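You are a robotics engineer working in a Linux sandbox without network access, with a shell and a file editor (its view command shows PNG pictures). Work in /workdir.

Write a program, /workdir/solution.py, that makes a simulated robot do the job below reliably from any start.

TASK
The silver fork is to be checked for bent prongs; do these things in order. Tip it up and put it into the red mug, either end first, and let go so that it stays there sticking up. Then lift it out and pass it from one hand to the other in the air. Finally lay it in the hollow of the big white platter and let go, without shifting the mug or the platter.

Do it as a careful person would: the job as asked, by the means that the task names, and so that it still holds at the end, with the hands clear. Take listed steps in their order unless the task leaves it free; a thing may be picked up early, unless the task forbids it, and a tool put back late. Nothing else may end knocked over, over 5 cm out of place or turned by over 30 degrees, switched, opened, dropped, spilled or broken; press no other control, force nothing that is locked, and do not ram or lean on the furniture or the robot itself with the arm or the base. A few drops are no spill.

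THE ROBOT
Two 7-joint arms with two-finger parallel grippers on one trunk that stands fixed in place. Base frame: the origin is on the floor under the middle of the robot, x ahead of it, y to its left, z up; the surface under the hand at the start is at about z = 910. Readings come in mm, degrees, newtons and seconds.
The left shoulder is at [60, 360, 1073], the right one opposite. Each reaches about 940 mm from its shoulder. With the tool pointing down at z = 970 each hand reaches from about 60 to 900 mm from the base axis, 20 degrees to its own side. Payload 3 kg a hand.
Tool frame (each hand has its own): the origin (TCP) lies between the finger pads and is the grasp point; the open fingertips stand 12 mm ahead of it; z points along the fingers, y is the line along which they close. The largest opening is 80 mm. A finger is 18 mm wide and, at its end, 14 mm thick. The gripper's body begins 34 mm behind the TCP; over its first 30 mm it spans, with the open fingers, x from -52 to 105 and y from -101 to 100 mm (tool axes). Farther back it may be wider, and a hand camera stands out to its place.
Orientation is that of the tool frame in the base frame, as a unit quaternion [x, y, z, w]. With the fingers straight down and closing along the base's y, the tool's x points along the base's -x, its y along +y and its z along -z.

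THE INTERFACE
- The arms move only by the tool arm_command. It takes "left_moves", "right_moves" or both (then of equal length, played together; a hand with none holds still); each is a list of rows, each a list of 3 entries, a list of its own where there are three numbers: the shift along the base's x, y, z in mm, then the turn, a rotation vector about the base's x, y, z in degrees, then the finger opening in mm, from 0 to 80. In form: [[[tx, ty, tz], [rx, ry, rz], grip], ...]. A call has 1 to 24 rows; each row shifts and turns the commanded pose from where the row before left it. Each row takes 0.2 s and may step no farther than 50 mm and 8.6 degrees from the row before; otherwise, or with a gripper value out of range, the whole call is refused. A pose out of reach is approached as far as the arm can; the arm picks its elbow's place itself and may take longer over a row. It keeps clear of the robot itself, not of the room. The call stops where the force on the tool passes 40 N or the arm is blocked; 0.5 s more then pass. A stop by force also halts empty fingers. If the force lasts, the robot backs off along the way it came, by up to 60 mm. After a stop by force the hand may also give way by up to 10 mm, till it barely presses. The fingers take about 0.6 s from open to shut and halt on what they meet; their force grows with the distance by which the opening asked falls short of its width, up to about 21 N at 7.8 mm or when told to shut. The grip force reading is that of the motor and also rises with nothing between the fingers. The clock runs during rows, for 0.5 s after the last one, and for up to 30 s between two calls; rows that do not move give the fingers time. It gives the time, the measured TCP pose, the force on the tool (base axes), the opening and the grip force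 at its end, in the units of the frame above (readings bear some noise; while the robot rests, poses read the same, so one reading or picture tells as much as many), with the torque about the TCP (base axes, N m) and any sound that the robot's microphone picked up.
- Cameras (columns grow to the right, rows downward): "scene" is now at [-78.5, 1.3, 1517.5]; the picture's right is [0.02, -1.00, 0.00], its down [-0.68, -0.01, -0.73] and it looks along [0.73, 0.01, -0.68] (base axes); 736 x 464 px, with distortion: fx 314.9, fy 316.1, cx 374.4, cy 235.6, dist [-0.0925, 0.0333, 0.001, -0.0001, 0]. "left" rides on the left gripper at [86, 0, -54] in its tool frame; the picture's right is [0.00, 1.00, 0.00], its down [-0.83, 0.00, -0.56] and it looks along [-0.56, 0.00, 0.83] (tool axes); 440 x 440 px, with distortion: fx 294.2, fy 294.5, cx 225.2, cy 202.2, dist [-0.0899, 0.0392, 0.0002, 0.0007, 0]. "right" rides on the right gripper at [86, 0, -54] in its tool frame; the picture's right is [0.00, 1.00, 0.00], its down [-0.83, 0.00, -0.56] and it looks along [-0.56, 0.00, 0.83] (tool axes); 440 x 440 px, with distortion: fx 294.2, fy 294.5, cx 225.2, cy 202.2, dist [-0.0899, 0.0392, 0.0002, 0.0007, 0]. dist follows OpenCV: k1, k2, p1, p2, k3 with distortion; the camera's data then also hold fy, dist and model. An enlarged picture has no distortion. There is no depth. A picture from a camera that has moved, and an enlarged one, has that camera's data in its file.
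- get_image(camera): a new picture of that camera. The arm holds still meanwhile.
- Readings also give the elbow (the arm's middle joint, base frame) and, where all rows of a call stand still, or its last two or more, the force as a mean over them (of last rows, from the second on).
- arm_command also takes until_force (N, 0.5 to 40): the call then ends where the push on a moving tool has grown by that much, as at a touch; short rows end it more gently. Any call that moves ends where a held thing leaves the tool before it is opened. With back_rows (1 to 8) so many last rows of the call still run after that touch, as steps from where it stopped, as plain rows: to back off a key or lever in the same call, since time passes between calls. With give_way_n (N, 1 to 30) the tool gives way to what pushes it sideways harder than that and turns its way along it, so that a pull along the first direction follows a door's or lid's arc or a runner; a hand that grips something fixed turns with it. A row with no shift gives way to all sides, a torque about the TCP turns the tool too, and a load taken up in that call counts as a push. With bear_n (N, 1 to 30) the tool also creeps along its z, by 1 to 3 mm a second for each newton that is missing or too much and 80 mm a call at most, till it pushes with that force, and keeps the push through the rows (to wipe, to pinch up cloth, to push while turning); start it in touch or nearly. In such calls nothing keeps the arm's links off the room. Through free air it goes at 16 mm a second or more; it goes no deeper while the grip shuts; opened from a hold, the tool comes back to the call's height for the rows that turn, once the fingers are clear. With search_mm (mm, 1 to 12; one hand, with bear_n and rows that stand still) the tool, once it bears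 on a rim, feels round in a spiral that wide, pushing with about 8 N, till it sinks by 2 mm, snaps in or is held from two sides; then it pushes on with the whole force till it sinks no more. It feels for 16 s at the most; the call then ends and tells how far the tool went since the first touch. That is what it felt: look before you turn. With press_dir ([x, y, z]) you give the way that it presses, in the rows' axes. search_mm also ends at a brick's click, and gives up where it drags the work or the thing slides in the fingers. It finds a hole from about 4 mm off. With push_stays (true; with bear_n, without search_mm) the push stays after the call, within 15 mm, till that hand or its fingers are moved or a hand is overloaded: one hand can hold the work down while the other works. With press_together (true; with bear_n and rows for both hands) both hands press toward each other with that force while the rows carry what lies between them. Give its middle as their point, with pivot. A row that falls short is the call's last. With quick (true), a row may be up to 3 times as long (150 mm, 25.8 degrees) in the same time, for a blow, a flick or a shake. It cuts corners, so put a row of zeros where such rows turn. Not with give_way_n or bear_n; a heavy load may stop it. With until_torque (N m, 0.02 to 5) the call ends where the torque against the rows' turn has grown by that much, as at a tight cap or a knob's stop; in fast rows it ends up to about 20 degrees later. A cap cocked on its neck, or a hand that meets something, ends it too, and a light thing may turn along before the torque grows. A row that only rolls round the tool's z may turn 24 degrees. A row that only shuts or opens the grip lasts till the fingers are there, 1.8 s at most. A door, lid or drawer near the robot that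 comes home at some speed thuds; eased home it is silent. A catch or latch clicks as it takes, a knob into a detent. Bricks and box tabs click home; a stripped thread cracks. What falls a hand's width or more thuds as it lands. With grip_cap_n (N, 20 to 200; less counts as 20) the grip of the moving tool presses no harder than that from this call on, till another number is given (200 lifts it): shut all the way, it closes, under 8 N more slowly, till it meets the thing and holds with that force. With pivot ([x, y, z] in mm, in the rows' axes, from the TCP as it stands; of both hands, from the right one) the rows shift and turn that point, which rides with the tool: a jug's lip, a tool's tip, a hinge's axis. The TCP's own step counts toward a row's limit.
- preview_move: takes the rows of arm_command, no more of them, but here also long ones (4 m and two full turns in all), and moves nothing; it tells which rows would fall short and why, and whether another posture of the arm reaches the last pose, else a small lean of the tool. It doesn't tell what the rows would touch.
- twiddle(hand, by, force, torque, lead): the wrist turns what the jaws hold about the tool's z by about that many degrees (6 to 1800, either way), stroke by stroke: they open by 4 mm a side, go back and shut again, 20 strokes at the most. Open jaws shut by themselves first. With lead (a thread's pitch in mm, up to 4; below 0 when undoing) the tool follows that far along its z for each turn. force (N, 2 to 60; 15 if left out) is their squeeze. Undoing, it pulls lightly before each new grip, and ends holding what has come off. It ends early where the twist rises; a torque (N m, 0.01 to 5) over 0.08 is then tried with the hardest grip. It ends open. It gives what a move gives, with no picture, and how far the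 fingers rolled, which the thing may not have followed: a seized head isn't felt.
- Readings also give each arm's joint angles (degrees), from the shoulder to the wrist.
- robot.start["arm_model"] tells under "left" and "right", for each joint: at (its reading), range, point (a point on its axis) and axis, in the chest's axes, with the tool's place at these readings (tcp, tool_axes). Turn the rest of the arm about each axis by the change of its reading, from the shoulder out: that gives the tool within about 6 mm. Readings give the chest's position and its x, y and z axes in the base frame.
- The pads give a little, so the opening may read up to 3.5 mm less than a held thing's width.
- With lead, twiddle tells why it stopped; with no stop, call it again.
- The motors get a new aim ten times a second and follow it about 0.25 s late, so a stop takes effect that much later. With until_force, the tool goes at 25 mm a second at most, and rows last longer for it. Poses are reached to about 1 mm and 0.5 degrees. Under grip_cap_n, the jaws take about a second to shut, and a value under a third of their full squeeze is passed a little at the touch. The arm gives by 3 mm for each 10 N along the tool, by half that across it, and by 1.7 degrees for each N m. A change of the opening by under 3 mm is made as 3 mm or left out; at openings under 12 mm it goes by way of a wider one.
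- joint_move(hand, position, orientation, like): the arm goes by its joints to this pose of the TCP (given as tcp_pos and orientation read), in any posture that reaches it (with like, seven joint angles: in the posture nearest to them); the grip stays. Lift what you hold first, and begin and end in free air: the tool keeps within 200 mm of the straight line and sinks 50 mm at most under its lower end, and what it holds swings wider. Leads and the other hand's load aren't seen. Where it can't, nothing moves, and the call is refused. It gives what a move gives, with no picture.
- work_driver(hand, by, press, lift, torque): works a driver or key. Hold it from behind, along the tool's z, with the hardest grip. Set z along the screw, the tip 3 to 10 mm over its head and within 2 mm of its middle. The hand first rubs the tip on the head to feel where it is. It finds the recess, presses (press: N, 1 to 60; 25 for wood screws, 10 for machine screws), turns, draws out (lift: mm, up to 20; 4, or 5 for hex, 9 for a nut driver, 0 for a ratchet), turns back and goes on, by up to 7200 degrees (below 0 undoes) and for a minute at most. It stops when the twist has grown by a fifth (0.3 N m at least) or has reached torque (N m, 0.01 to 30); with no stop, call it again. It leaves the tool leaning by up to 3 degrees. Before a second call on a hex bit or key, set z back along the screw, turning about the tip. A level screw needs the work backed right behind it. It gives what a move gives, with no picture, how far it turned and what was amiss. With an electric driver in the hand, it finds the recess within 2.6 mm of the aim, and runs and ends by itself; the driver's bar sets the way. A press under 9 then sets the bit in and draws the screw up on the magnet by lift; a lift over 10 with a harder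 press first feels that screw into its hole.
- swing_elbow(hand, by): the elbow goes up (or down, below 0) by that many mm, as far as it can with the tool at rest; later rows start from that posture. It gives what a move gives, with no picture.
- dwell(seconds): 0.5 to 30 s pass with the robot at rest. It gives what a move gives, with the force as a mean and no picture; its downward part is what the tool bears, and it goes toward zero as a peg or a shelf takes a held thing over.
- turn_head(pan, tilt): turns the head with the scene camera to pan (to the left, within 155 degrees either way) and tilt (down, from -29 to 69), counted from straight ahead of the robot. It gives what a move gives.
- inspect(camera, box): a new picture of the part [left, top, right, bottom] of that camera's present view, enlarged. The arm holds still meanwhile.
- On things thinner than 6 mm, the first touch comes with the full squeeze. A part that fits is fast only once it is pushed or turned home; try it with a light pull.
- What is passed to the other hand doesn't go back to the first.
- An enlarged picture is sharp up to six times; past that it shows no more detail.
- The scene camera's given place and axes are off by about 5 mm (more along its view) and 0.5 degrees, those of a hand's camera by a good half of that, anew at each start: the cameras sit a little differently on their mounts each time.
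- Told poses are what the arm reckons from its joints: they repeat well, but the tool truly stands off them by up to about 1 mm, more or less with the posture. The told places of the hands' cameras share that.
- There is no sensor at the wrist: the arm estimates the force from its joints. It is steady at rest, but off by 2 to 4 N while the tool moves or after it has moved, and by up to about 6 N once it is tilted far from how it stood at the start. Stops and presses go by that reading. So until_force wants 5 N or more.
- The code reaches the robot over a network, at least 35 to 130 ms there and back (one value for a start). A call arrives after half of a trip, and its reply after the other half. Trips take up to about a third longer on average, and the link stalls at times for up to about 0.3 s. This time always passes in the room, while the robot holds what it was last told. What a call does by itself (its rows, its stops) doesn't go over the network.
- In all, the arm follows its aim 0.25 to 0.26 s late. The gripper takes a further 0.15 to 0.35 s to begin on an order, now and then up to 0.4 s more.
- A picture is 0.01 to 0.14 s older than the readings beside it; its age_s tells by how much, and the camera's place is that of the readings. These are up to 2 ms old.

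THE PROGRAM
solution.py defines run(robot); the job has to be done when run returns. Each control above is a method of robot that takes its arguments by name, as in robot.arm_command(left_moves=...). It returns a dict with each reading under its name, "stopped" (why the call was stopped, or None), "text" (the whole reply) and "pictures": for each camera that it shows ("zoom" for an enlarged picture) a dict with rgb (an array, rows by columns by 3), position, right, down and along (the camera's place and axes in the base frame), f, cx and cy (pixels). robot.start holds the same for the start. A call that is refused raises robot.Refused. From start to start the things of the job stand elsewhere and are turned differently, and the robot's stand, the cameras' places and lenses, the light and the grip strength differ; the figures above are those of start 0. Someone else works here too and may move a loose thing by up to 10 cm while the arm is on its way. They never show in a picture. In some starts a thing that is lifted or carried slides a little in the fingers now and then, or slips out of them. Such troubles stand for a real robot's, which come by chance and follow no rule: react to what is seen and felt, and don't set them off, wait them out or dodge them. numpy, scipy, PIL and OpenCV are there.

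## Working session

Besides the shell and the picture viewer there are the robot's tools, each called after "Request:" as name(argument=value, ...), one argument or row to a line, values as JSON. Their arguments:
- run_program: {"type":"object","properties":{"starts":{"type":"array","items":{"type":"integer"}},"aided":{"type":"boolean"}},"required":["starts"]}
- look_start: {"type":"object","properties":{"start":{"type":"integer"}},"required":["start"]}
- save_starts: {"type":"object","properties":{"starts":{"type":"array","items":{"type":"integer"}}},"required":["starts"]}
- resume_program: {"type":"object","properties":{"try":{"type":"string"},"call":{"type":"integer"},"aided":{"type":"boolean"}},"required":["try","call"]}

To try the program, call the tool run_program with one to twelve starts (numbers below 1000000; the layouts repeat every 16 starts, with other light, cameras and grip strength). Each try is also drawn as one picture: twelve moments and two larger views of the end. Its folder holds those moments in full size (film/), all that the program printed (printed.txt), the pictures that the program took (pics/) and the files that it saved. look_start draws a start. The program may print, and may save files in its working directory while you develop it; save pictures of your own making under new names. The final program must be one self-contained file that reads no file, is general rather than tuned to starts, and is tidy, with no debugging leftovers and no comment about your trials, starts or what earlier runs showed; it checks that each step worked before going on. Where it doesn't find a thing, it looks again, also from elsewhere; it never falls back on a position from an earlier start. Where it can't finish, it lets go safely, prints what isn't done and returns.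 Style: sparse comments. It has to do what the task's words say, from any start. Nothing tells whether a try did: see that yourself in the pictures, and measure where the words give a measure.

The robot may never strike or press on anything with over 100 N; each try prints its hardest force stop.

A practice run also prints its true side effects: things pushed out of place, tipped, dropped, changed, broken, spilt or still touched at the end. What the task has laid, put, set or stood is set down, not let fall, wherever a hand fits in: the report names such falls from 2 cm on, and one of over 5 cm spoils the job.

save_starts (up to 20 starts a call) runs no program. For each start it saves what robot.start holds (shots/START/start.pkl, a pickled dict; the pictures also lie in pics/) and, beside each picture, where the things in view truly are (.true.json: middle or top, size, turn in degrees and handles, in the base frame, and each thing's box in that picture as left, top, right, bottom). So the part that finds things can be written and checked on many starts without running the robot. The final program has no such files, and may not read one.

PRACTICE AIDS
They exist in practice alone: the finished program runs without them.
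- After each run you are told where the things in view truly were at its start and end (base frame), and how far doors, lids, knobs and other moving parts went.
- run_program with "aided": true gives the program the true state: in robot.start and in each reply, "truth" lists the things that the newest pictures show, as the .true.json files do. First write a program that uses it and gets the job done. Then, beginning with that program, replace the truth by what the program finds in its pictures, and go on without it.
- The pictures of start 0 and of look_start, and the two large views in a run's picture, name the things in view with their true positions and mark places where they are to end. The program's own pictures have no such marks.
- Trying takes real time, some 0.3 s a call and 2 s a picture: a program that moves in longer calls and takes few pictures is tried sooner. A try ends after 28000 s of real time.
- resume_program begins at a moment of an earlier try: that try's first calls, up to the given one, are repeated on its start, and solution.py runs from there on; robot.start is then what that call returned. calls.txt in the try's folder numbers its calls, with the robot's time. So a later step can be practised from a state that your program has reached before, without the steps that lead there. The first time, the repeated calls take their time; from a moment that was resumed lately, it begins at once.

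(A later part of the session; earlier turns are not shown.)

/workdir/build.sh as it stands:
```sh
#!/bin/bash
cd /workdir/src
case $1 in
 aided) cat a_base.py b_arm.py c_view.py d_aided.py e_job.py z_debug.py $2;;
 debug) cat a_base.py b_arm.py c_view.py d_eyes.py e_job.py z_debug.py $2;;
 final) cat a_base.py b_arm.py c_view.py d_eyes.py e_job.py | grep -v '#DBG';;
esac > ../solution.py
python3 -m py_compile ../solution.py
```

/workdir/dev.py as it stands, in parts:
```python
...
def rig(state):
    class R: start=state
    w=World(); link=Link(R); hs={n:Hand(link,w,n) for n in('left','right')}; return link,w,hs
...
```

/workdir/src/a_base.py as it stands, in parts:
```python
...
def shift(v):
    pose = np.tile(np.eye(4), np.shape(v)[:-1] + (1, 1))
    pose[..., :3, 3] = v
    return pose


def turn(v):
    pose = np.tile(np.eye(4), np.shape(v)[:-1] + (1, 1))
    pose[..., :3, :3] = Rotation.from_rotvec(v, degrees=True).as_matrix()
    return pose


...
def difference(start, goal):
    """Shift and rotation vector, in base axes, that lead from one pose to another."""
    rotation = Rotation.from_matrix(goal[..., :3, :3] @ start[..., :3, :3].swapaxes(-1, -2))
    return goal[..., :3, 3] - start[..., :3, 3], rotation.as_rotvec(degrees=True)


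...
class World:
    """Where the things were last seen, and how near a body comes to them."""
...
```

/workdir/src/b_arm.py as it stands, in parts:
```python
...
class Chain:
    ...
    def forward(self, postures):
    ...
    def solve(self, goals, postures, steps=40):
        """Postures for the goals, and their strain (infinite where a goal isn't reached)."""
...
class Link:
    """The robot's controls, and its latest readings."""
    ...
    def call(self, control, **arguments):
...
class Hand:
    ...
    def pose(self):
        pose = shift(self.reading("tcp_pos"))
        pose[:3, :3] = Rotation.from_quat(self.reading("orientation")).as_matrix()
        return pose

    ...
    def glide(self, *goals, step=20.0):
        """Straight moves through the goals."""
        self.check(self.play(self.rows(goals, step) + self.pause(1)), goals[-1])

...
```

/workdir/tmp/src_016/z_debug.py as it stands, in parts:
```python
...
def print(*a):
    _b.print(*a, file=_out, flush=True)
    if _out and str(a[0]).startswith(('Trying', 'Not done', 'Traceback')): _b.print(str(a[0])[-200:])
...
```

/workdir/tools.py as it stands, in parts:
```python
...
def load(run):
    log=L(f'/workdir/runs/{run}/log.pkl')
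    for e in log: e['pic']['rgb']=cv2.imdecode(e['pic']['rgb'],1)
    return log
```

View /workdir/runs/018_start17/film.png

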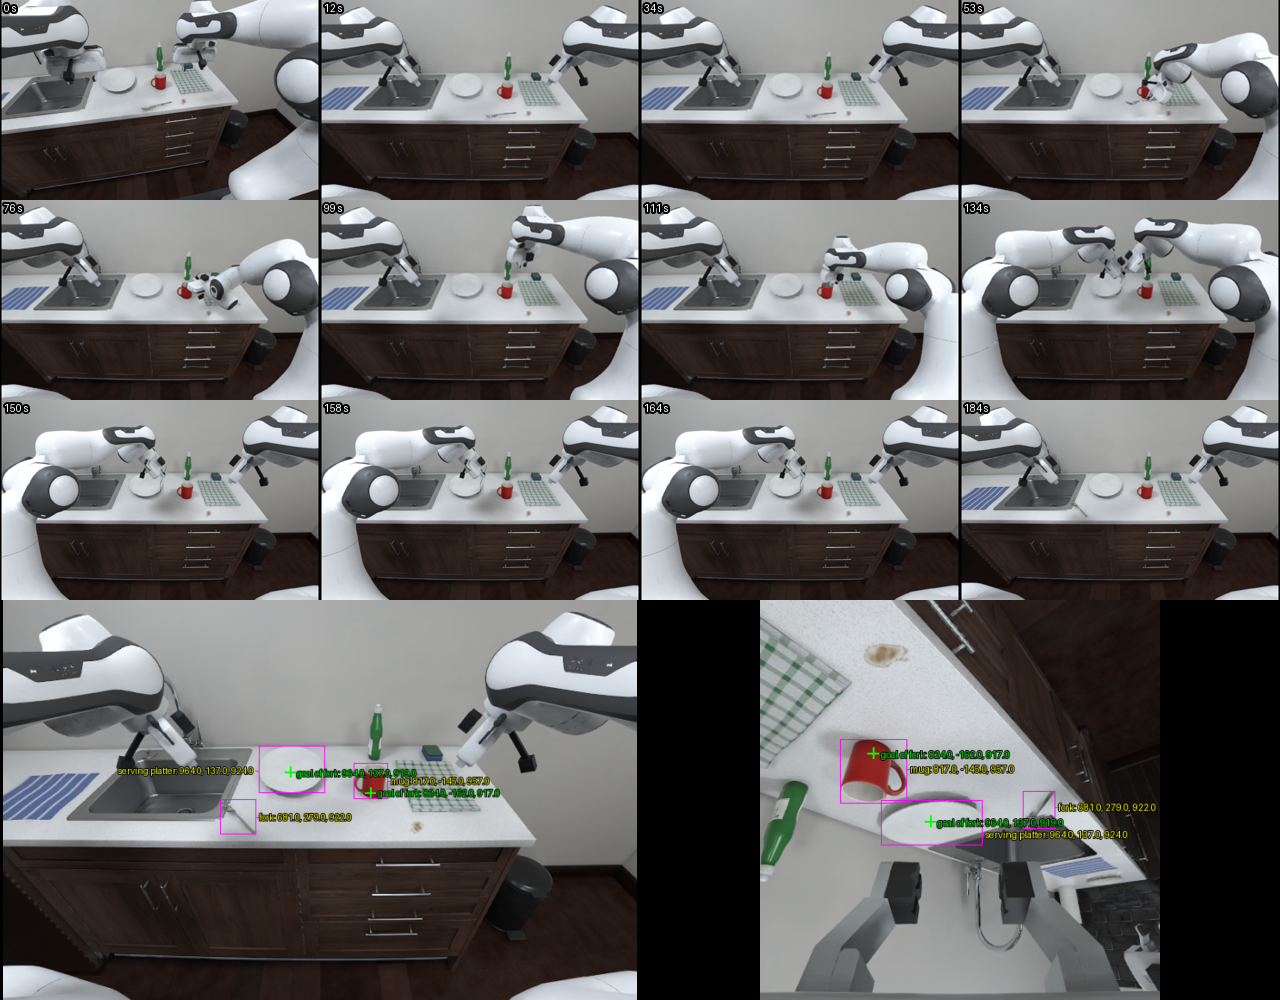

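```bash
cd /workdir; cp solution.py tmp/solution_018.py; ./py proof.py 018_start17 018_start28; sed -n 100,135p runs/018_start17/calls.txt | tr '\n' ';'; echo; sed -n 100,135p runs/018_start28/calls.txt | tr '\n' ';'; grep -h REFUSED runs/0*/log.txt | sort | uniq -c | sort -rn | head; grep -l REFUSED runs/0*/log.txt
```

```text
018_start17 jjtgggiiiiiiiiiiiiiiajjiiiiaiiiiaaaaaiiijjjjiiiiaiiiiaaiaadiiijjjjjiiiiaiiiiaaaiiijjjiiiajiiiaiiiaaaaaiiijtgiiiiiitgiiiiiitgiiiiiitgiiiiiitgiiiiiitgiiiiiitgiiiiiijjiiaiaaaaajj
018_start28 jjjtgggiiiiiiiiiiiiiiajiiiiaiiiiaaaaaiijjjjjiiiiaiiiiaaiaadiiijjjjiiiiaiiiiaaaiiijjjiiiajiiiaiiiaaaaaiiijtgiiiiiitgiiiiiitgiiiiiitgiiiiiitgiiiiiitgiiiiiitgiiiiiijjiiiaiiiaaaaaj
100 138.2 s arm_command;101 140.8 s arm_command;102 141.9 s arm_command;103 142.1 s inspect;104 142.2 s inspect;105 142.3 s inspect;106 145.2 s joint_move;107 146.5 s turn_head;108 146.6 s get_image;109 146.7 s inspect;110 147.0 s inspect;111 147.1 s inspect;112 147.4 s inspect;113 147.5 s inspect;114 147.6 s inspect;115 149.4 s turn_head;116 149.5 s get_image;117 149.6 s inspect;118 149.8 s inspect;119 149.9 s inspect;120 150.3 s inspect;121 150.4 s inspect;122 150.5 s inspect;123 152.2 s turn_head;124 152.3 s get_image;125 152.4 s inspect;126 152.7 s inspect;127 152.8 s inspect;128 153.2 s inspect;129 153.2 s inspect;130 153.3 s inspect;131 155.2 s turn_head;132 155.3 s get_image;133 155.4 s inspect;134 155.7 s inspect;135 155.7 s inspect;
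100 134.1 s arm_command;101 135.3 s arm_command;102 135.5 s inspect;103 135.6 s inspect;104 135.8 s inspect;105 138.4 s joint_move;106 139.8 s turn_head;107 140.0 s get_image;108 140.1 s inspect;109 140.5 s inspect;110 140.6 s inspect;111 141.0 s inspect;112 141.2 s inspect;113 141.3 s inspect;114 143.2 s turn_head;115 143.3 s get_image;116 143.5 s inspect;117 143.8 s inspect;118 144.0 s inspect;119 144.4 s inspect;120 144.5 s inspect;121 144.7 s inspect;122 146.5 s turn_head;123 146.6 s get_image;124 146.7 s inspect;125 147.0 s inspect;126 147.2 s inspect;127 147.5 s inspect;128 147.7 s inspect;129 147.8 s inspect;130 149.9 s turn_head;131 150.0 s get_image;132 150.2 s inspect;133 150.4 s inspect;134 150.6 s inspect;135 150.9 s inspect;
```

```bash
cd /workdir && cat > src/t_refuse.py <<'E'
_travel = Hand.travel
def _probe(self, route, goal):
    try: return _travel(self, route, goal)
    except Setback as e:
        if 'refused' not in str(e): raise
        print('PROBE route', np.round(route).tolist(), 'goal', goal.round(2).tolist(), 'pose', self.pose.round(2).tolist())
        d, w = difference(self.pose, goal)
        r = self.link.robot.preview_move(**{self.name + '_moves': [[d.tolist(), w.tolist(), 0]]}); print('PROBE preview', r['text'])
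        for back in (0, 0, 5, 10, 20, 30, 50, 80, 120):
            g = shift(-X * back) @ goal; q = self.chain.solve(g[None], np.array(route[-1:]))[0][0]
            k = dict(like=q.tolist()) if back or not hasattr(self, 'n0') else {}; self.n0 = 1
            try:
                r = self.link.call('joint_move', hand=self.name, position=g[:3, 3].tolist(), orientation=Rotation.from_matrix(g[:3, :3]).as_quat().tolist(), **k)
                print('PROBE ok', back, k, r['text']); break
            except Setback as e: print('PROBE no', back, q.round(), e)
        try:
            r = self.link.call('joint_move', hand=self.name, position=goal[:3, 3].tolist(), orientation=Rotation.from_matrix(goal[:3, :3]).as_quat().tolist(), like=route[-1].tolist()); print('PROBE second ok')
        except Setback as e: print('PROBE second no', e)
        self.glide(goal); print('PROBE glided', self.posture, difference(self.pose, goal))
Hand.travel = _probe
E
./build.sh debug t_refuse.py
```

```text
(no output)
```

Request:
run_program(
  starts=[17,28],
  aided=true,
)

```text
start 17: the program ran to its end; ended at 213 s after 174 calls; force stops 0; side effects: none; picture: runs/019_start17/film.png
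truly, at the start (base frame, mm): fork middle [622.0, -107.0, 921.0], turned 104.0 degrees; mug top [824.0, -162.0, 917.0], turned 112.0 degrees; serving platter middle [964.0, 137.0, 924.0], turned -170.0 degrees; mug middle [817.0, -145.0, 957.0], turned 112.0 degrees; tea towel middle [878.0, -393.0, 913.0], its own corners [[711.0, -279.0, 911.0], [713.0, -284.0, 913.0], [720.0, -283.0, 914.0], [724.0, -283.0, 916.0]], 27% lying open
truly, at the end (base frame, mm): fork middle [950.0, 133.0, 927.0], turned 10.0 degrees; mug top [824.0, -162.0, 917.0], turned 112.0 degrees; serving platter middle [965.0, 137.0, 924.0], turned -170.0 degrees; mug middle [817.0, -145.0, 957.0], turned 112.0 degrees
truly, parts that move: top sink unit drawer slides from 0 (shut) to 475 (open) mm: 0 at the start, 0 to 0 on the way, 0 at the end; second sink unit drawer slides from 0 (shut) to 475 (open) mm: 0 at the start, 0 to 0 on the way, 0 at the end
Trying again: the fork slipped out of the right hand.

start 28: the program ran to its end; ended at 188 s after 149 calls; force stops 0; side effects: none; picture: runs/019_start28/film.png
truly, at the start (base frame, mm): fork middle [638.0, -255.0, 921.0], turned -9.0 degrees; mug top [838.0, -245.0, 917.0], turned -39.0 degrees; serving platter middle [959.0, 93.0, 924.0], turned 19.0 degrees
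truly, at the end (base frame, mm): fork middle [945.0, 89.0, 927.0], turned -2.0 degrees; mug top [838.0, -245.0, 917.0], turned -39.0 degrees; serving platter middle [959.0, 93.0, 924.0], turned 19.0 degrees; mug middle [852.0, -256.0, 957.0], turned -39.0 degrees
truly, parts that move: top sink unit drawer slides from 0 (shut) to 475 (open) mm: 0 at the start, 0 to 0 on the way, 0 at the end; second sink unit drawer slides from 0 (shut) to 475 (open) mm: 0 at the start, 0 to 0 on the way, 0 at the end; tap lever turns from 0 (shut) to 40 (open) degrees: 0 at the start, 0 to 0 on the way, 0 at the end; tap spout turns from 0 (shut) to 60 (open) degrees: 0 at the start, 0 to 0 on the way, 0 at the end
```

```bash
cd /workdir && ./build.sh final; for s in 17 28; do echo == $s; sed -n '/go left lay/,$p' runs/019_start$s/log.txt | grep -v '   fit' | cut -c1-420 | head -60; done
```

```text
== 17
   go left lay the fork in the platter 1.3 [22, 52, -10, 62, -17, 33, -140]
   146 joint_move REFUSED it found no way there; nothing moved
PROBE route [[8.0, 21.0, 16.0, 90.0, 43.0, 61.0, -90.0], [22.0, 49.0, -9.0, 59.0, -16.0, 39.0, -143.0], [22.0, 52.0, -10.0, 62.0, -17.0, 33.0, -140.0]] goal [[0.77, 0.17, 0.61, 902.23], [0.13, -0.99, 0.1, 136.71], [0.62, -0.0, -0.79, 1004.19], [0.0, 0.0, 0.0, 1.0]] pose [[0.03, 1.0, -0.04, 680.4], [0.71, -0.05, -0.7, 9.5], [-0.71, -0.01, -0.71, 1134.0], [0.0, 0.0, 0.0, 1.0]]
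PROBE preview every row is in reach
   148 joint_move REFUSED it found no way there; nothing moved
PROBE no 0 [  22.   52.  -10.   62.  -17.   33. -140.] joint_move was refused: it found no way there; nothing moved
   149 joint left t 189.8 [902.2, 136.9, 1003.6] [-13, 68, 61, 58, -87, 56, -122] F [-0.1, -2.0, -0.9] w 8.1 | fork [923.0, 142.0, 1002.0] 10.0 1 
PROBE ok 0 {} time: 189.8
left_tcp_pos: [902.2, 136.9, 1003.6]
left_orientation: [0.942, 0.079, 0.326, -0.026]
left_ft_force: [-0.1, -2.0, -0.9]
left_ft_torque: [0.4, -0.28, -0.05]
left_width: 8.1
left_finger_force: 20.0
left_joint angles: [-12.6, 67.5, 61.1, 57.7, -87.4, 55.7, -121.7]
left_elbow: [376.1, 357.0, 1156.9]
right_tcp_pos: [493.2, -291.8, 1225.4]
right_orientation: [-0.424, 0.882, 0.09, 0.187]
right_ft_force: [-0.1, -1.4, 1.0]
right_ft_torque: [0.39, -0.12, -0.05]
right_width: 32.5
right_finger_force: 0.1
right_joint angles: [3.2, -31.9, -0.6, 132.7, 19.4, 64.2, -55.0]
right_elbow: [-37.0, -366.1, 1385.0]
chest position: [-0.0, -0.1, 1073.2]
chest axes: [[1.0, 0.0001, -0.0001], [-0.0001, 1.0, 0.0], [0.0001, 0.0, 1.0]]
head pan, tilt: [0.0, 36.0]
   150 joint left t 192.6 [902.6, 136.6, 1004.7] [21, 52, -8, 62, -19, 34, -139] F [-0.4, -1.1, -2.9] w 8.1 | fork [924.0, 141.0, 1004.0] 10.0 1 
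PROBE second ok
   151 arm_c left t 193.6 [901.7, 136.7, 1003.1] [21, 52, -8, 62, -19, 33, -139] F [0.3, -1.2, -1.2] w 8.1 | fork [923.0, 142.0, 1002.0] 10.0 1 
PROBE glided [  21.4   51.8   -8.3   62.4  -19.2   33.2 -139. ] (array([0.52971362, 0.01246869, 1.09150527]), array([ 0.00581648, -0.05482762, -0.13949022]))
PLAN left lay the fork in the platter [14, 180]
   157 arm_c left t 196.3 [929.2, 130.4, 950.5] [20, 66, -7, 45, -18, 36, -141] F [0.5, -0.4, -1.2] w 8.1 | fork [950.0, 135.0, 949.0] 9.0 1 
   162 arm_c left t 198.4 [929.0, 129.8, 942.3] [20, 67, -7, 44, -18, 36, -140] F [1.2, -0.4, -1.4] w 8.1 | fork [950.0, 134.0, 941.0] 10.0 1 
   163 arm_c left t 201.4 [928.7, 130.0, 931.7] [20, 68, -7, 44, -18, 35, -139] F [0.3, -1.0, 0.1] w 8.1 | fork [950.0, 135.0, 930.0] 10.0 1 stopped in row 12 (left hand): the force on the tool changed by as much as was asked; the commanded pose now l
   164 arm_c left t 202.4 [928.9, 130.4, 932.7] [20, 67, -7, 44, -18, 35, -139] F [0.3, -0.7, -1.3] w 8.1 | fork [950.0, 135.0, 932.0] 10.0 1 
   165 arm_c left t 204.2 [928.9, 129.9, 933.0] [20, 68, -8, 44, -19, 36, -139] F [-0.2, -0.4, -1.6] w 31.9 | fork [950.0, 133.0, 927.0] 10.0 0 
   166 arm_c left t 206.6 [904.7, 136.3, 1005.5] [21, 52, -7, 61, -20, 33, -138] F [1.4, -1.1, -1.8] w 31.9 | fork [950.0, 133.0, 927.0] 10.0 0 
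   go left get out of the way 0.1 [3, -32, -1, 133, 19, 64, -55]
   167 joint left t 209.5 [746.0, 261.1, 1182.9] [12, 10, -4, 97, -1, 49, -96] F [1.2, 0.5, -1.8] w 31.9 | fork [950.0, 133.0, 927.0] 10.0 0 
   168 joint left t 211.5 [492.5, 290.5, 1225.9] [4, -32, -1, 133, 19, 64, -54] F [1.1, 1.1, -3.0] w 31.9 | fork [950.0, 133.0, 927.0] 10.0 0 
cpu 73 pics 107
== 28
   go left lay the fork in the platter 1.74 [21, 53, -5, 61, -13, 31, -153]
   125 joint left t 166.2 [793.9, 53.5, 1072.9] [20, 32, 3, 81, 2, 40, -101] F [1.1, 0.5, 0.5] w 8.0 | fork [809.0, 64.0, 1061.0] 38.0 44 
   126 joint left t 168.3 [898.4, 97.8, 1003.5] [21, 53, -5, 61, -14, 31, -153] F [1.2, 0.8, 0.2] w 8.0 | fork [921.0, 97.0, 1003.0] -2.0 1 
PLAN left lay the fork in the platter [14, 160]
   132 arm_c left t 171.4 [922.9, 90.1, 948.3] [20, 66, -5, 45, -13, 33, -153] F [1.2, 0.5, 0.4] w 8.0 | fork [945.0, 90.0, 948.0] -2.0 0 
   137 arm_c left t 173.8 [923.6, 90.2, 940.6] [20, 68, -5, 44, -13, 32, -152] F [2.6, -0.8, 0.9] w 8.0 | fork [946.0, 89.0, 940.0] -2.0 0 
   138 arm_c left t 176.7 [923.4, 90.1, 931.0] [20, 68, -5, 44, -14, 32, -152] F [2.0, 0.7, 1.5] w 8.0 | fork [946.0, 89.0, 931.0] -2.0 0 stopped in row 11 (left hand): the force on the tool changed by as much as was asked; the commanded pose now l
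   139 arm_c left t 177.7 [923.1, 90.3, 932.6] [20, 68, -5, 44, -14, 32, -152] F [2.4, 0.4, 0.3] w 8.0 | fork [945.0, 89.0, 932.0] -2.0 0 
   140 arm_c left t 179.5 [923.1, 90.3, 932.7] [20, 68, -5, 44, -14, 32, -152] F [2.4, 0.4, 0.3] w 32.0 | fork [945.0, 89.0, 927.0] -2.0 0 
   141 arm_c left t 182.0 [899.4, 96.7, 1004.2] [21, 53, -4, 61, -15, 30, -151] F [1.8, 1.0, -0.4] w 32.0 | fork [945.0, 89.0, 927.0] -2.0 0 
   go left get out of the way 0.11 [3, -32, -1, 133, 19, 64, -55]
   142 joint left t 184.2 [747.9, 240.3, 1183.4] [14, 10, -4, 97, 2, 47, -103] F [2.2, -0.6, 0.0] w 32.0 | fork [945.0, 89.0, 927.0] -2.0 0 
   143 joint left t 186.2 [492.6, 291.4, 1225.5] [4, -32, -1, 133, 19, 64, -54] F [1.5, -0.4, 1.2] w 32.0 | fork [945.0, 89.0, 927.0] -2.0 0 
cpu 67 pics 96
```

```bash
cd /workdir && sed -n '140,150p' runs/019_start17/calls.txt; grep -B12 'REFUSED' runs/019_start17/log.txt | head -14 | cut -c1-200; cat src/explib.py | head -60; ./py - <<'E'
from dev import *
log=load('019_start17'); link,w,hs=rig(log[0]['state']); c=hs['left'].chain
print(c.low,c.high)
q=np.linspace([8,21,16,90,43,61,-90],[22,49,-9,59,-16,39,-143],7); T,p,a=c.forward(q)
for i in range(7): print(q[i].round(),T[i,:3,3].round(),T[i,:3,2].round(2),p[i,3].round(),p[i,4].round())
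E
```

```text
140 181.0 s arm_command
141 182.2 s arm_command
142 182.3 s inspect
143 182.5 s inspect
144 182.6 s inspect
145 185.3 s joint_move
146 185.8 s preview_move
147 189.8 s joint_move
148 192.6 s joint_move
149 193.6 s arm_command
150 193.7 s inspect
   fit 28 fork right OK 0.68 [ 680.    0. 1108.] 92 err [2, 0, -1, 3, 0, 0] moved 2
   133 arm_c left t 172.1 [681.5, 34.0, 1158.2] [6, 19, 15, 90, 43, 64, -89] F [1.3, 2.7, -2.5] w 31.9 | fork [680.0, 12.0, 1112.0] 91.0 83 
   fit 29 fork right OK 0.69 [ 680.    0. 1109.] 93 err [2, 0, -1, 4, 0, 0] moved 1
   137 arm_c left t 174.6 [680.6, 9.8, 1134.1] [8, 21, 16, 90, 43, 61, -90] F [1.2, 2.8, -3.3] w 31.9 | fork [680.0, 12.0, 1112.0] 91.0 83 
   138 arm_c left t 176.6 [680.5, 9.7, 1134.0] [8, 21, 16, 90, 43, 61, -90] F [0.7, 2.9, -3.5] w 8.1 | fork [681.0, 12.0, 1112.0] 86.0 83 
   139 arm_c right t 178.4 [680.3, -3.2, 1171.7] [18, 18, 4, 89, 46, 61, -86] F [-0.7, -2.5, -0.4] w 32.5 | fork [681.0, 12.0, 1112.0] 87.0 83 
   140 arm_c right t 181.0 [679.2, -54.9, 1257.4] [14, 14, 3, 83, 44, 72, -82] F [-0.1, -1.9, -0.6] w 32.5 | fork [681.0, 12.0, 1112.0] 87.0 83 
   141 arm_c left t 182.2 [680.6, 9.7, 1134.0] [8, 21, 16, 90, 43, 61, -90] F [1.4, 2.4, -3.7] w 8.1 | fork [681.0, 12.0, 1112.0] 87.0 83 
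   fit 30 fork left OK 0.73 [ 680.    0. 1110.] 90 err [1, 0, -1, 2, 0, 0] moved 2
   go right get out of the way 0.08 [5, -32, -2, 133, 19, 64, -54]
   145 joint right t 185.3 [493.3, -292.2, 1225.9] [3, -32, -1, 133, 19, 64, -55] F [1.1, -0.4, 1.5] w 32.5 | fork [681.0, 12.0, 1112.0] 88.0 83 
   go left lay the fork in the platter 1.3 [22, 52, -10, 62, -17, 33, -140]
   146 joint_move REFUSED it found no way there; nothing moved
PROBE route [[8.0, 21.0, 16.0, 90.0, 43.0, 61.0, -90.0], [22.0, 49.0, -9.0, 59.0, -16.0, 39.0, -143.0], [22.0, 52.0, -10.0, 62.0, -17.0, 33.0, -140.0]] goal [[0.77, 0.17, 0.61, 902.23], [0.13, -0.99, 
import numpy as np, cv2, pickle
from scipy.spatial.transform import Rotation as Rot
def unit(v):
    v=np.asarray(v,float); return v/np.linalg.norm(v)
def frame(z,x):
    z=unit(z); x=np.asarray(x,float); x=unit(x-z*(x@z)); return np.column_stack([x,np.cross(z,x),z])
class E:
    def __init__(s,robot):
        s.r=robot; s.last=robot.start; s.grip={h:(80 if robot.start[h+'_width']>40 else 0) for h in('left','right')}; s.n=0; s.log=[]
    def pose(s,h):
        return np.array(s.last[h+'_tcp_pos'],float),Rot.from_quat(s.last[h+'_orientation']).as_matrix()
    def note(s,r):
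        if 'left_tcp_pos' in r: s.last=r
        return r
    def rows(s,h,p,R=None,grip=None,step=40,turn=7):
        p0,R0=s.pose(h)
        if R is None:R=R0
        if grip is not None:s.grip[h]=grip
        d=np.asarray(p,float)-p0; w=Rot.from_matrix(R@R0.T).as_rotvec(degrees=True)
        n=int(max(1,np.ceil(np.linalg.norm(d)/step),np.ceil(np.linalg.norm(w)/turn)))
        return [[(d/n).tolist(),(w/n).tolist(),s.grip[h]]]*n
    def move(s,h,p,R=None,grip=None,step=40,turn=7,**k):
        rows=s.rows(h,p,R,grip,step,turn)
        for i in range(0,len(rows),24):
            r=s.note(s.r.arm_command(**{h+'_moves':rows[i:i+24]},**k))
            if r['stopped']: print('STOP',r['stopped']); break
        print(h,'at',r[h+'_tcp_pos'],'want',np.round(p,1),'q',r[h+'_joint angles'],'F',r[h+'_ft_force'],'w',r[h+'_width'],r[h+'_finger_force'],'t',r['time'])
        return r
    def jmove(s,h,p,R,like=None):
        k={} if like is None else {'like':[float(a) for a in like]}
        r=s.note(s.r.joint_move(hand=h,position=[float(a) for a in p],orientation=Rot.from_matrix(R).as_quat().tolist(),**k))
        print(h,'jm at',r[h+'_tcp_pos'],'q',r[h+'_joint angles'],r['stopped'],'t',r['time'])
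        return r
    def keep(s,name,r,key):
        p=dict(r['pictures'][key]); p['truth']=r.get('truth'); p['state']={k:v for k,v in s.last.items() if k not in('pictures','text','arm_model','truth')}
        pickle.dump(p,open(name+'.pkl','wb')); return p
    def pic(s,cam,name): return s.keep(name,s.r.get_image(camera=cam),cam)
    def zoom(s,cam,box,name): return s.keep(name,s.r.inspect(camera=cam,box=[int(b) for b in box]),'zoom')
def proj(p,X):
    X=np.asarray(X,float)-p['position']; z=X@p['along']; x=X@p['right']/z; y=X@p['down']/z
    if p.get('dist') is not None:
        k1,k2,p1,p2,k3=p['dist']; r=x*x+y*y; g=1+r*(k1+r*(k2+r*k3))
        x,y=x*g+2*p1*x*y+p2*(r+2*x*x),y*g+p1*(r+2*y*y)+2*p2*x*y
    return np.stack([p['cx']+p['f']*x,p['cy']+p.get('fy',p['f'])*y],-1)
def campose(target,dirn,dist,xhint):
    """tool pose whose camera looks along dirn at target"""
    C=frame(dirn,xhint); a=np.arctan2(.56,.83)
    R=C@Rot.from_rotvec([0,a,0]).as_matrix()
    return np.asarray(target,float)-unit(dirn)*dist-R@np.array([86,0,-54.]),R
def truth(r,name):
    for t in r['truth']:
        if t['name']==name and 'centre' in t: return t
[-164.  -99. -164.   38. -164.  -33. -209.] [164.  99. 164. 174. 164. 179. 119.]
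[  8.  21.  16.  90.  43.  61. -90.] [ 676.    2. 1138.] [-0.05 -0.71 -0.71] [ 242.  311. 1340.] [ 598.  154. 1285.]
[ 10.  26.  12.  85.  33.  57. -99.] [ 724.   34. 1113.] [ 0.06 -0.59 -0.8 ] [ 263.  306. 1323.] [ 625.  162. 1269.]
[  13.   30.    8.   80.   23.   54. -108.] [ 768.   65. 1091.] [ 0.16 -0.46 -0.87] [ 282.  299. 1305.] [ 648.  167. 1253.]
[  15.   35.    4.   74.   14.   50. -116.] [ 809.   94. 1076.] [ 0.28 -0.31 -0.91] [ 299.  291. 1285.] [ 669.  169. 1235.]
[  17.   40.   -1.   69.    4.   46. -125.] [ 845.  117. 1066.] [ 0.39 -0.16 -0.91] [ 313.  282. 1264.] [ 687.  169. 1217.]
[  20.   44.   -5.   64.   -6.   43. -134.] [ 876.  132. 1062.] [ 0.5  -0.02 -0.87] [ 325.  272. 1242.] [ 701.  166. 1199.]
[  22.   49.   -9.   59.  -16.   39. -143.] [ 902.  137. 1062.] [ 0.61  0.1  -0.79] [ 335.  262. 1219.] [ 712.  158. 1182.]
```

```bash
cd /workdir && cat src/a_base.py src/b_arm.py > solution.py && cat >> solution.py <<'E'

def run(robot):
    print([k for k in robot.start])
    link, world = Link(robot), World()
    h = Hand(link, world, 'left'); c = h.chain; q0 = h.posture; P0 = h.pose
    def jm(q, P=None):
        P = c.forward(np.array([q], float))[0][0] if P is None else P
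        try:
            link.call('joint_move', hand='left', position=P[:3, 3].tolist(), orientation=Rotation.from_matrix(P[:3, :3]).as_quat().tolist(), like=list(map(float, q)))
            print('ok ', np.round(q), h.posture, P[:3, 3].round()); return True
        except Setback as e:
            print('no ', np.round(q), P[:3, 3].round(), str(e)[24:]); return False
    q1 = np.array([22, 49, -9, 59, -16, 39, -143.])
    for f in (1, .9, .8, .7, .6, .5, .4, .3, .2, .1):
        if jm(q0 + f * (q1 - q0)):
            print('f', f); jm(q1); jm(q0, P0); break
    for j in range(7):
        q = q1.copy(); q[j] = q0[j]
        if j == 3: q[1] = 30
        if jm(q): jm(q0, P0)
E
```

```text
(no output)
```

Request:
resume_program(
  try="019_start17",
  call=145,
)

```text
start 17: the program ran to its end; ended at 214 s after 17 calls; force stops 0; side effects: fork is still touched; picture: runs/020_start17/film.png
truly, at the start (base frame, mm): fork middle [622.0, -107.0, 921.0], turned 104.0 degrees; mug top [824.0, -162.0, 917.0], turned 112.0 degrees; serving platter middle [964.0, 137.0, 924.0], turned -170.0 degrees; mug middle [817.0, -145.0, 957.0], turned 112.0 degrees; tea towel middle [878.0, -393.0, 913.0], its own corners [[711.0, -279.0, 911.0], [713.0, -284.0, 913.0], [720.0, -283.0, 914.0], [724.0, -283.0, 916.0]], 27% lying open
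truly, at the end (base frame, mm): fork middle [680.0, 3.0, 1116.0], turned -101.0 degrees; mug top [824.0, -162.0, 917.0], turned 112.0 degrees; serving platter middle [964.0, 137.0, 924.0], turned -170.0 degrees; mug middle [817.0, -145.0, 957.0], turned 112.0 degrees
truly, parts that move: top sink unit drawer slides from 0 (shut) to 475 (open) mm: 0 at the start, 0 to 0 on the way, 0 at the end; second sink unit drawer slides from 0 (shut) to 475 (open) mm: 0 at the start, 0 to 0 on the way, 0 at the end; tap lever turns from 0 (shut) to 40 (open) degrees: 0 at the start, 0 to 0 on the way, 0 at the end; tap spout turns from 0 (shut) to 60 (open) degrees: 0 at the start, 0 to 0 on the way, 0 at the end
['stopped', 'text', 'time', 'left_tcp_pos', 'left_orientation', 'left_ft_force', 'left_ft_torque', 'left_width', 'left_finger_force', 'left_joint angles', 'left_elbow', 'right_tcp_pos', 'right_orientation', 'right_ft_force', 'right_ft_torque', 'right_width', 'right_finger_force', 'right_joint angles', 'right_elbow', 'chest position', 'chest axes', 'head pan, tilt', 'pictures', 'arm_model']
no  [  22.   49.   -9.   59.  -16.   39. -143.] [ 902.  136. 1062.] it found no way there; nothing moved
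ok  [  21.   46.   -7.   62.  -10.   41. -138.] [  19.5   46.4   -4.7   61.6  -12.    41.9 -136.8] [ 887.  136. 1061.]
f 0.9
ok  [  22.   49.   -9.   59.  -16.   39. -143.] [  20.9   48.9   -7.    58.9  -18.1   39.4 -141.9] [ 902.  136. 1062.]
no  [  8.  21.  16.  90.  43.  61. -90.] [ 680.   10. 1134.] it found no way there; nothing moved
ok  [   8.   49.   -9.   59.  -16.   39. -143.] [   7.4   48.9   -8.6   58.9  -16.1   39.4 -143. ] [ 931.  351. 1062.]
no  [  8.  21.  16.  90.  43.  61. -90.] [ 680.   10. 1134.] it found no way there; nothing moved
ok  [  22.   21.   -9.   59.  -16.   39. -143.] [  20.    21.2   -6.    58.7  -17.9   39.5 -142.3] [ 815.  172. 1465.]
no  [  8.  21.  16.  90.  43.  61. -90.] [ 680.   10. 1134.] it found no way there; nothing moved
ok  [  22.   49.   16.   59.  -16.   39. -143.] [  21.8   48.8   15.9   59.2  -16.8   39.  -142.4] [ 804.  -93. 1068.]
ok  [  8.  21.  16.  90.  43.  61. -90.] [  4.7  21.5  19.3  90.2  41.3  60.2 -89.2] [ 680.   10. 1134.]
ok  [  22.   30.   -9.   90.  -16.   39. -143.] [  19.8   29.9   -6.3   89.8  -17.9   39.4 -141.8] [ 803.  193. 1031.]
ok  [  8.  21.  16.  90.  43.  61. -90.] [  9.2  21.2  13.7  90.   43.7  61.3 -90.2] [ 680.   10. 1134.]
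ok  [  22.   49.   -9.   59.   43.   39. -143.] [  20.4   48.9   -6.2   59.    40.    38.5 -141.8] [ 889.   77. 1069.]
ok  [  8.  21.  16.  90.  43.  61. -90.] [  7.3  21.2  16.1  90.2  42.9  60.6 -89.8] [ 680.   10. 1134.]
no  [  22.   49.   -9.   59.  -16.   61. -143.] [ 852.  180. 1007.] it found no way there; nothing moved
ok  [ 22.  49.  -9.  59. -16.  39. -90.] [ 22.4  49.2  -9.8  58.7 -14.9  39.2 -90.1] [ 902.  136. 1062.]
ok  [  8.  21.  16.  90.  43.  61. -90.] [  6.5  21.4  17.2  90.   42.1  60.6 -89.1] [ 680.   10. 1134.]
```

```bash
cd /workdir && ./build.sh final; cat > tmp/jm.py <<'E'
from dev import *
import re
log=load('019_start17'); link,w,hs=rig(log[0]['state'])
q0=[8,21,16,90,43,61,-90]; q1=[22,49,-9,59,-16,39,-143]
P=[(0,q0,q1),(0,q0,[22,52,-10,62,-17,33,-140]),(1,q0,[-12.6,67.5,61.1,57.7,-87.4,55.7,-121.7]),(1,q0,[19.5,46.4,-4.7,61.6,-12,41.9,-136.8]),(0,q1,q0),(0,[7.4,48.9,-8.6,58.9,-16.1,39.4,-143.],q0),(0,[20,21.2,-6,58.7,-17.9,39.5,-142.3],q0),
(1,[21.8,48.8,15.9,59.2,-16.8,39,-142.4],q0),(1,q0,[19.8,29.9,-6.3,89.8,-17.9,39.4,-141.8]),(1,q0,[20.4,48.9,-6.2,59,40,38.5,-141.8]),(0,q0,[22,49,-9,59,-16,61,-143]),(1,q0,[22.4,49.2,-9.8,58.7,-14.9,39.2,-90.1])]
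def feats(c,a,b):
    q=np.linspace(a,b,41); T=c.forward(q)[0]; d,r=difference(T[0],T[-1]); s=np.linspace(0,1,41)[:,None]
    L=shift(T[0,:3,3]+s*d)@turn(s*r)@shift(-T[0,:3,3])@T[0]; e,f=difference(L,T)
    up=T[:,2,:3]; tip=np.degrees(np.arccos((up@up[0]).clip(-1,1))); zz=np.degrees(np.arccos((T[:,:3,2]@T[0,:3,2]).clip(-1,1)))
    return dict(len=norm(d),rot=norm(r),dev=norm(e,axis=1).max(),rdev=norm(f,axis=1).max(),sink=min(T[0,2,3],T[-1,2,3])-T[:,2,3].min(),tip=tip.max(),zz=zz.max(),dq=norm(np.subtract(a,b)),s=np.abs(np.subtract(a,b)).sum(),tilt=np.degrees(np.arccos(-T[:,2,2])).min())
for ok,a,b in P: print(ok,{k:round(v) for k,v in feats(hs['left'].chain,a,b).items()})
rows=[]
for f in glob.glob('runs/01[349]_start*/log.txt'):
    last={}
    for l in open(f):
        m=re.match(r'\s+\d+ (joint|arm_c) (\w+) t \S+ \[.*?\] (\[.*?\]) F .* w (\S+) ',l)
        if m:
            q=eval(m[3])
            if m[1]=='joint' and m[2] in last: rows.append(dict(feats(hs[m[2]].chain,last[m[2]],q),held=float(m[4])<15))
            last[m[2]]=q
for held in (0,1): print(held,len([r for r in rows if r['held']==held]),{k:np.percentile([r[k] for r in rows if r['held']==held],[90,100]).round().tolist() for k in rows[0] if k!='held'})
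E
./py tmp/jm.py
```

```text
0 {'len': 273, 'rot': 109, 'dev': 40, 'rdev': 11, 'sink': 1, 'tip': 83, 'zz': 63, 'dq': 97, 's': 232, 'tilt': 24}
0 {'len': 298, 'rot': 108, 'dev': 45, 'rdev': 11, 'sink': 0, 'tip': 84, 'zz': 63, 'dq': 97, 's': 237, 'tilt': 24}
1 {'len': 295, 'rot': 108, 'dev': 74, 'rdev': 8, 'sink': 2, 'tip': 83, 'zz': 63, 'dq': 154, 's': 312, 'tilt': 13}
1 {'len': 261, 'rot': 97, 'dev': 29, 'rdev': 8, 'sink': 0, 'tip': 77, 'zz': 57, 'dq': 87, 's': 207, 'tilt': 24}
0 {'len': 273, 'rot': 109, 'dev': 40, 'rdev': 11, 'sink': 1, 'tip': 83, 'zz': 63, 'dq': 97, 's': 232, 'tilt': 24}
0 {'len': 439, 'rot': 101, 'dev': 42, 'rdev': 13, 'sink': 1, 'tip': 83, 'zz': 69, 'dq': 95, 's': 218, 'tilt': 24}
0 {'len': 394, 'rot': 119, 'dev': 54, 'rdev': 10, 'sink': 0, 'tip': 107, 'zz': 74, 'dq': 92, 's': 200, 'tilt': 35}
1 {'len': 173, 'rot': 106, 'dev': 20, 'rdev': 4, 'sink': 0, 'tip': 77, 'zz': 40, 'dq': 93, 's': 207, 'tilt': 28}
1 {'len': 252, 'rot': 101, 'dev': 29, 'rdev': 10, 'sink': 0, 'tip': 72, 'zz': 59, 'dq': 87, 's': 178, 'tilt': 17}
1 {'len': 236, 'rot': 63, 'dev': 20, 'rdev': 6, 'sink': 0, 'tip': 59, 'zz': 33, 'dq': 75, 's': 171, 'tilt': 43}
0 {'len': 282, 'rot': 99, 'dev': 25, 'rdev': 10, 'sink': 0, 'tip': 67, 'zz': 64, 'dq': 94, 's': 210, 'tilt': 10}
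1 {'len': 274, 'rot': 73, 'dev': 41, 'rdev': 5, 'sink': 1, 'tip': 73, 'zz': 63, 'dq': 80, 's': 179, 'tilt': 24}
0 232 {'len': [260.0, 415.0], 'rot': [81.0, 141.0], 'dev': [31.0, 82.0], 'rdev': [5.0, 13.0], 'sink': [0.0, 31.0], 'tip': [62.0, 80.0], 'zz': [48.0, 70.0], 'dq': [85.0, 128.0], 's': [173.0, 294.0], 'tilt': [56.0, 103.0]}
1 155 {'len': [187.0, 392.0], 'rot': [87.0, 108.0], 'dev': [16.0, 92.0], 'rdev': [5.0, 16.0], 'sink': [0.0, 75.0], 'tip': [66.0, 92.0], 'zz': [40.0, 75.0], 'dq': [80.0, 154.0], 's': [148.0, 312.0], 'tilt': [64.0, 102.0]}
```

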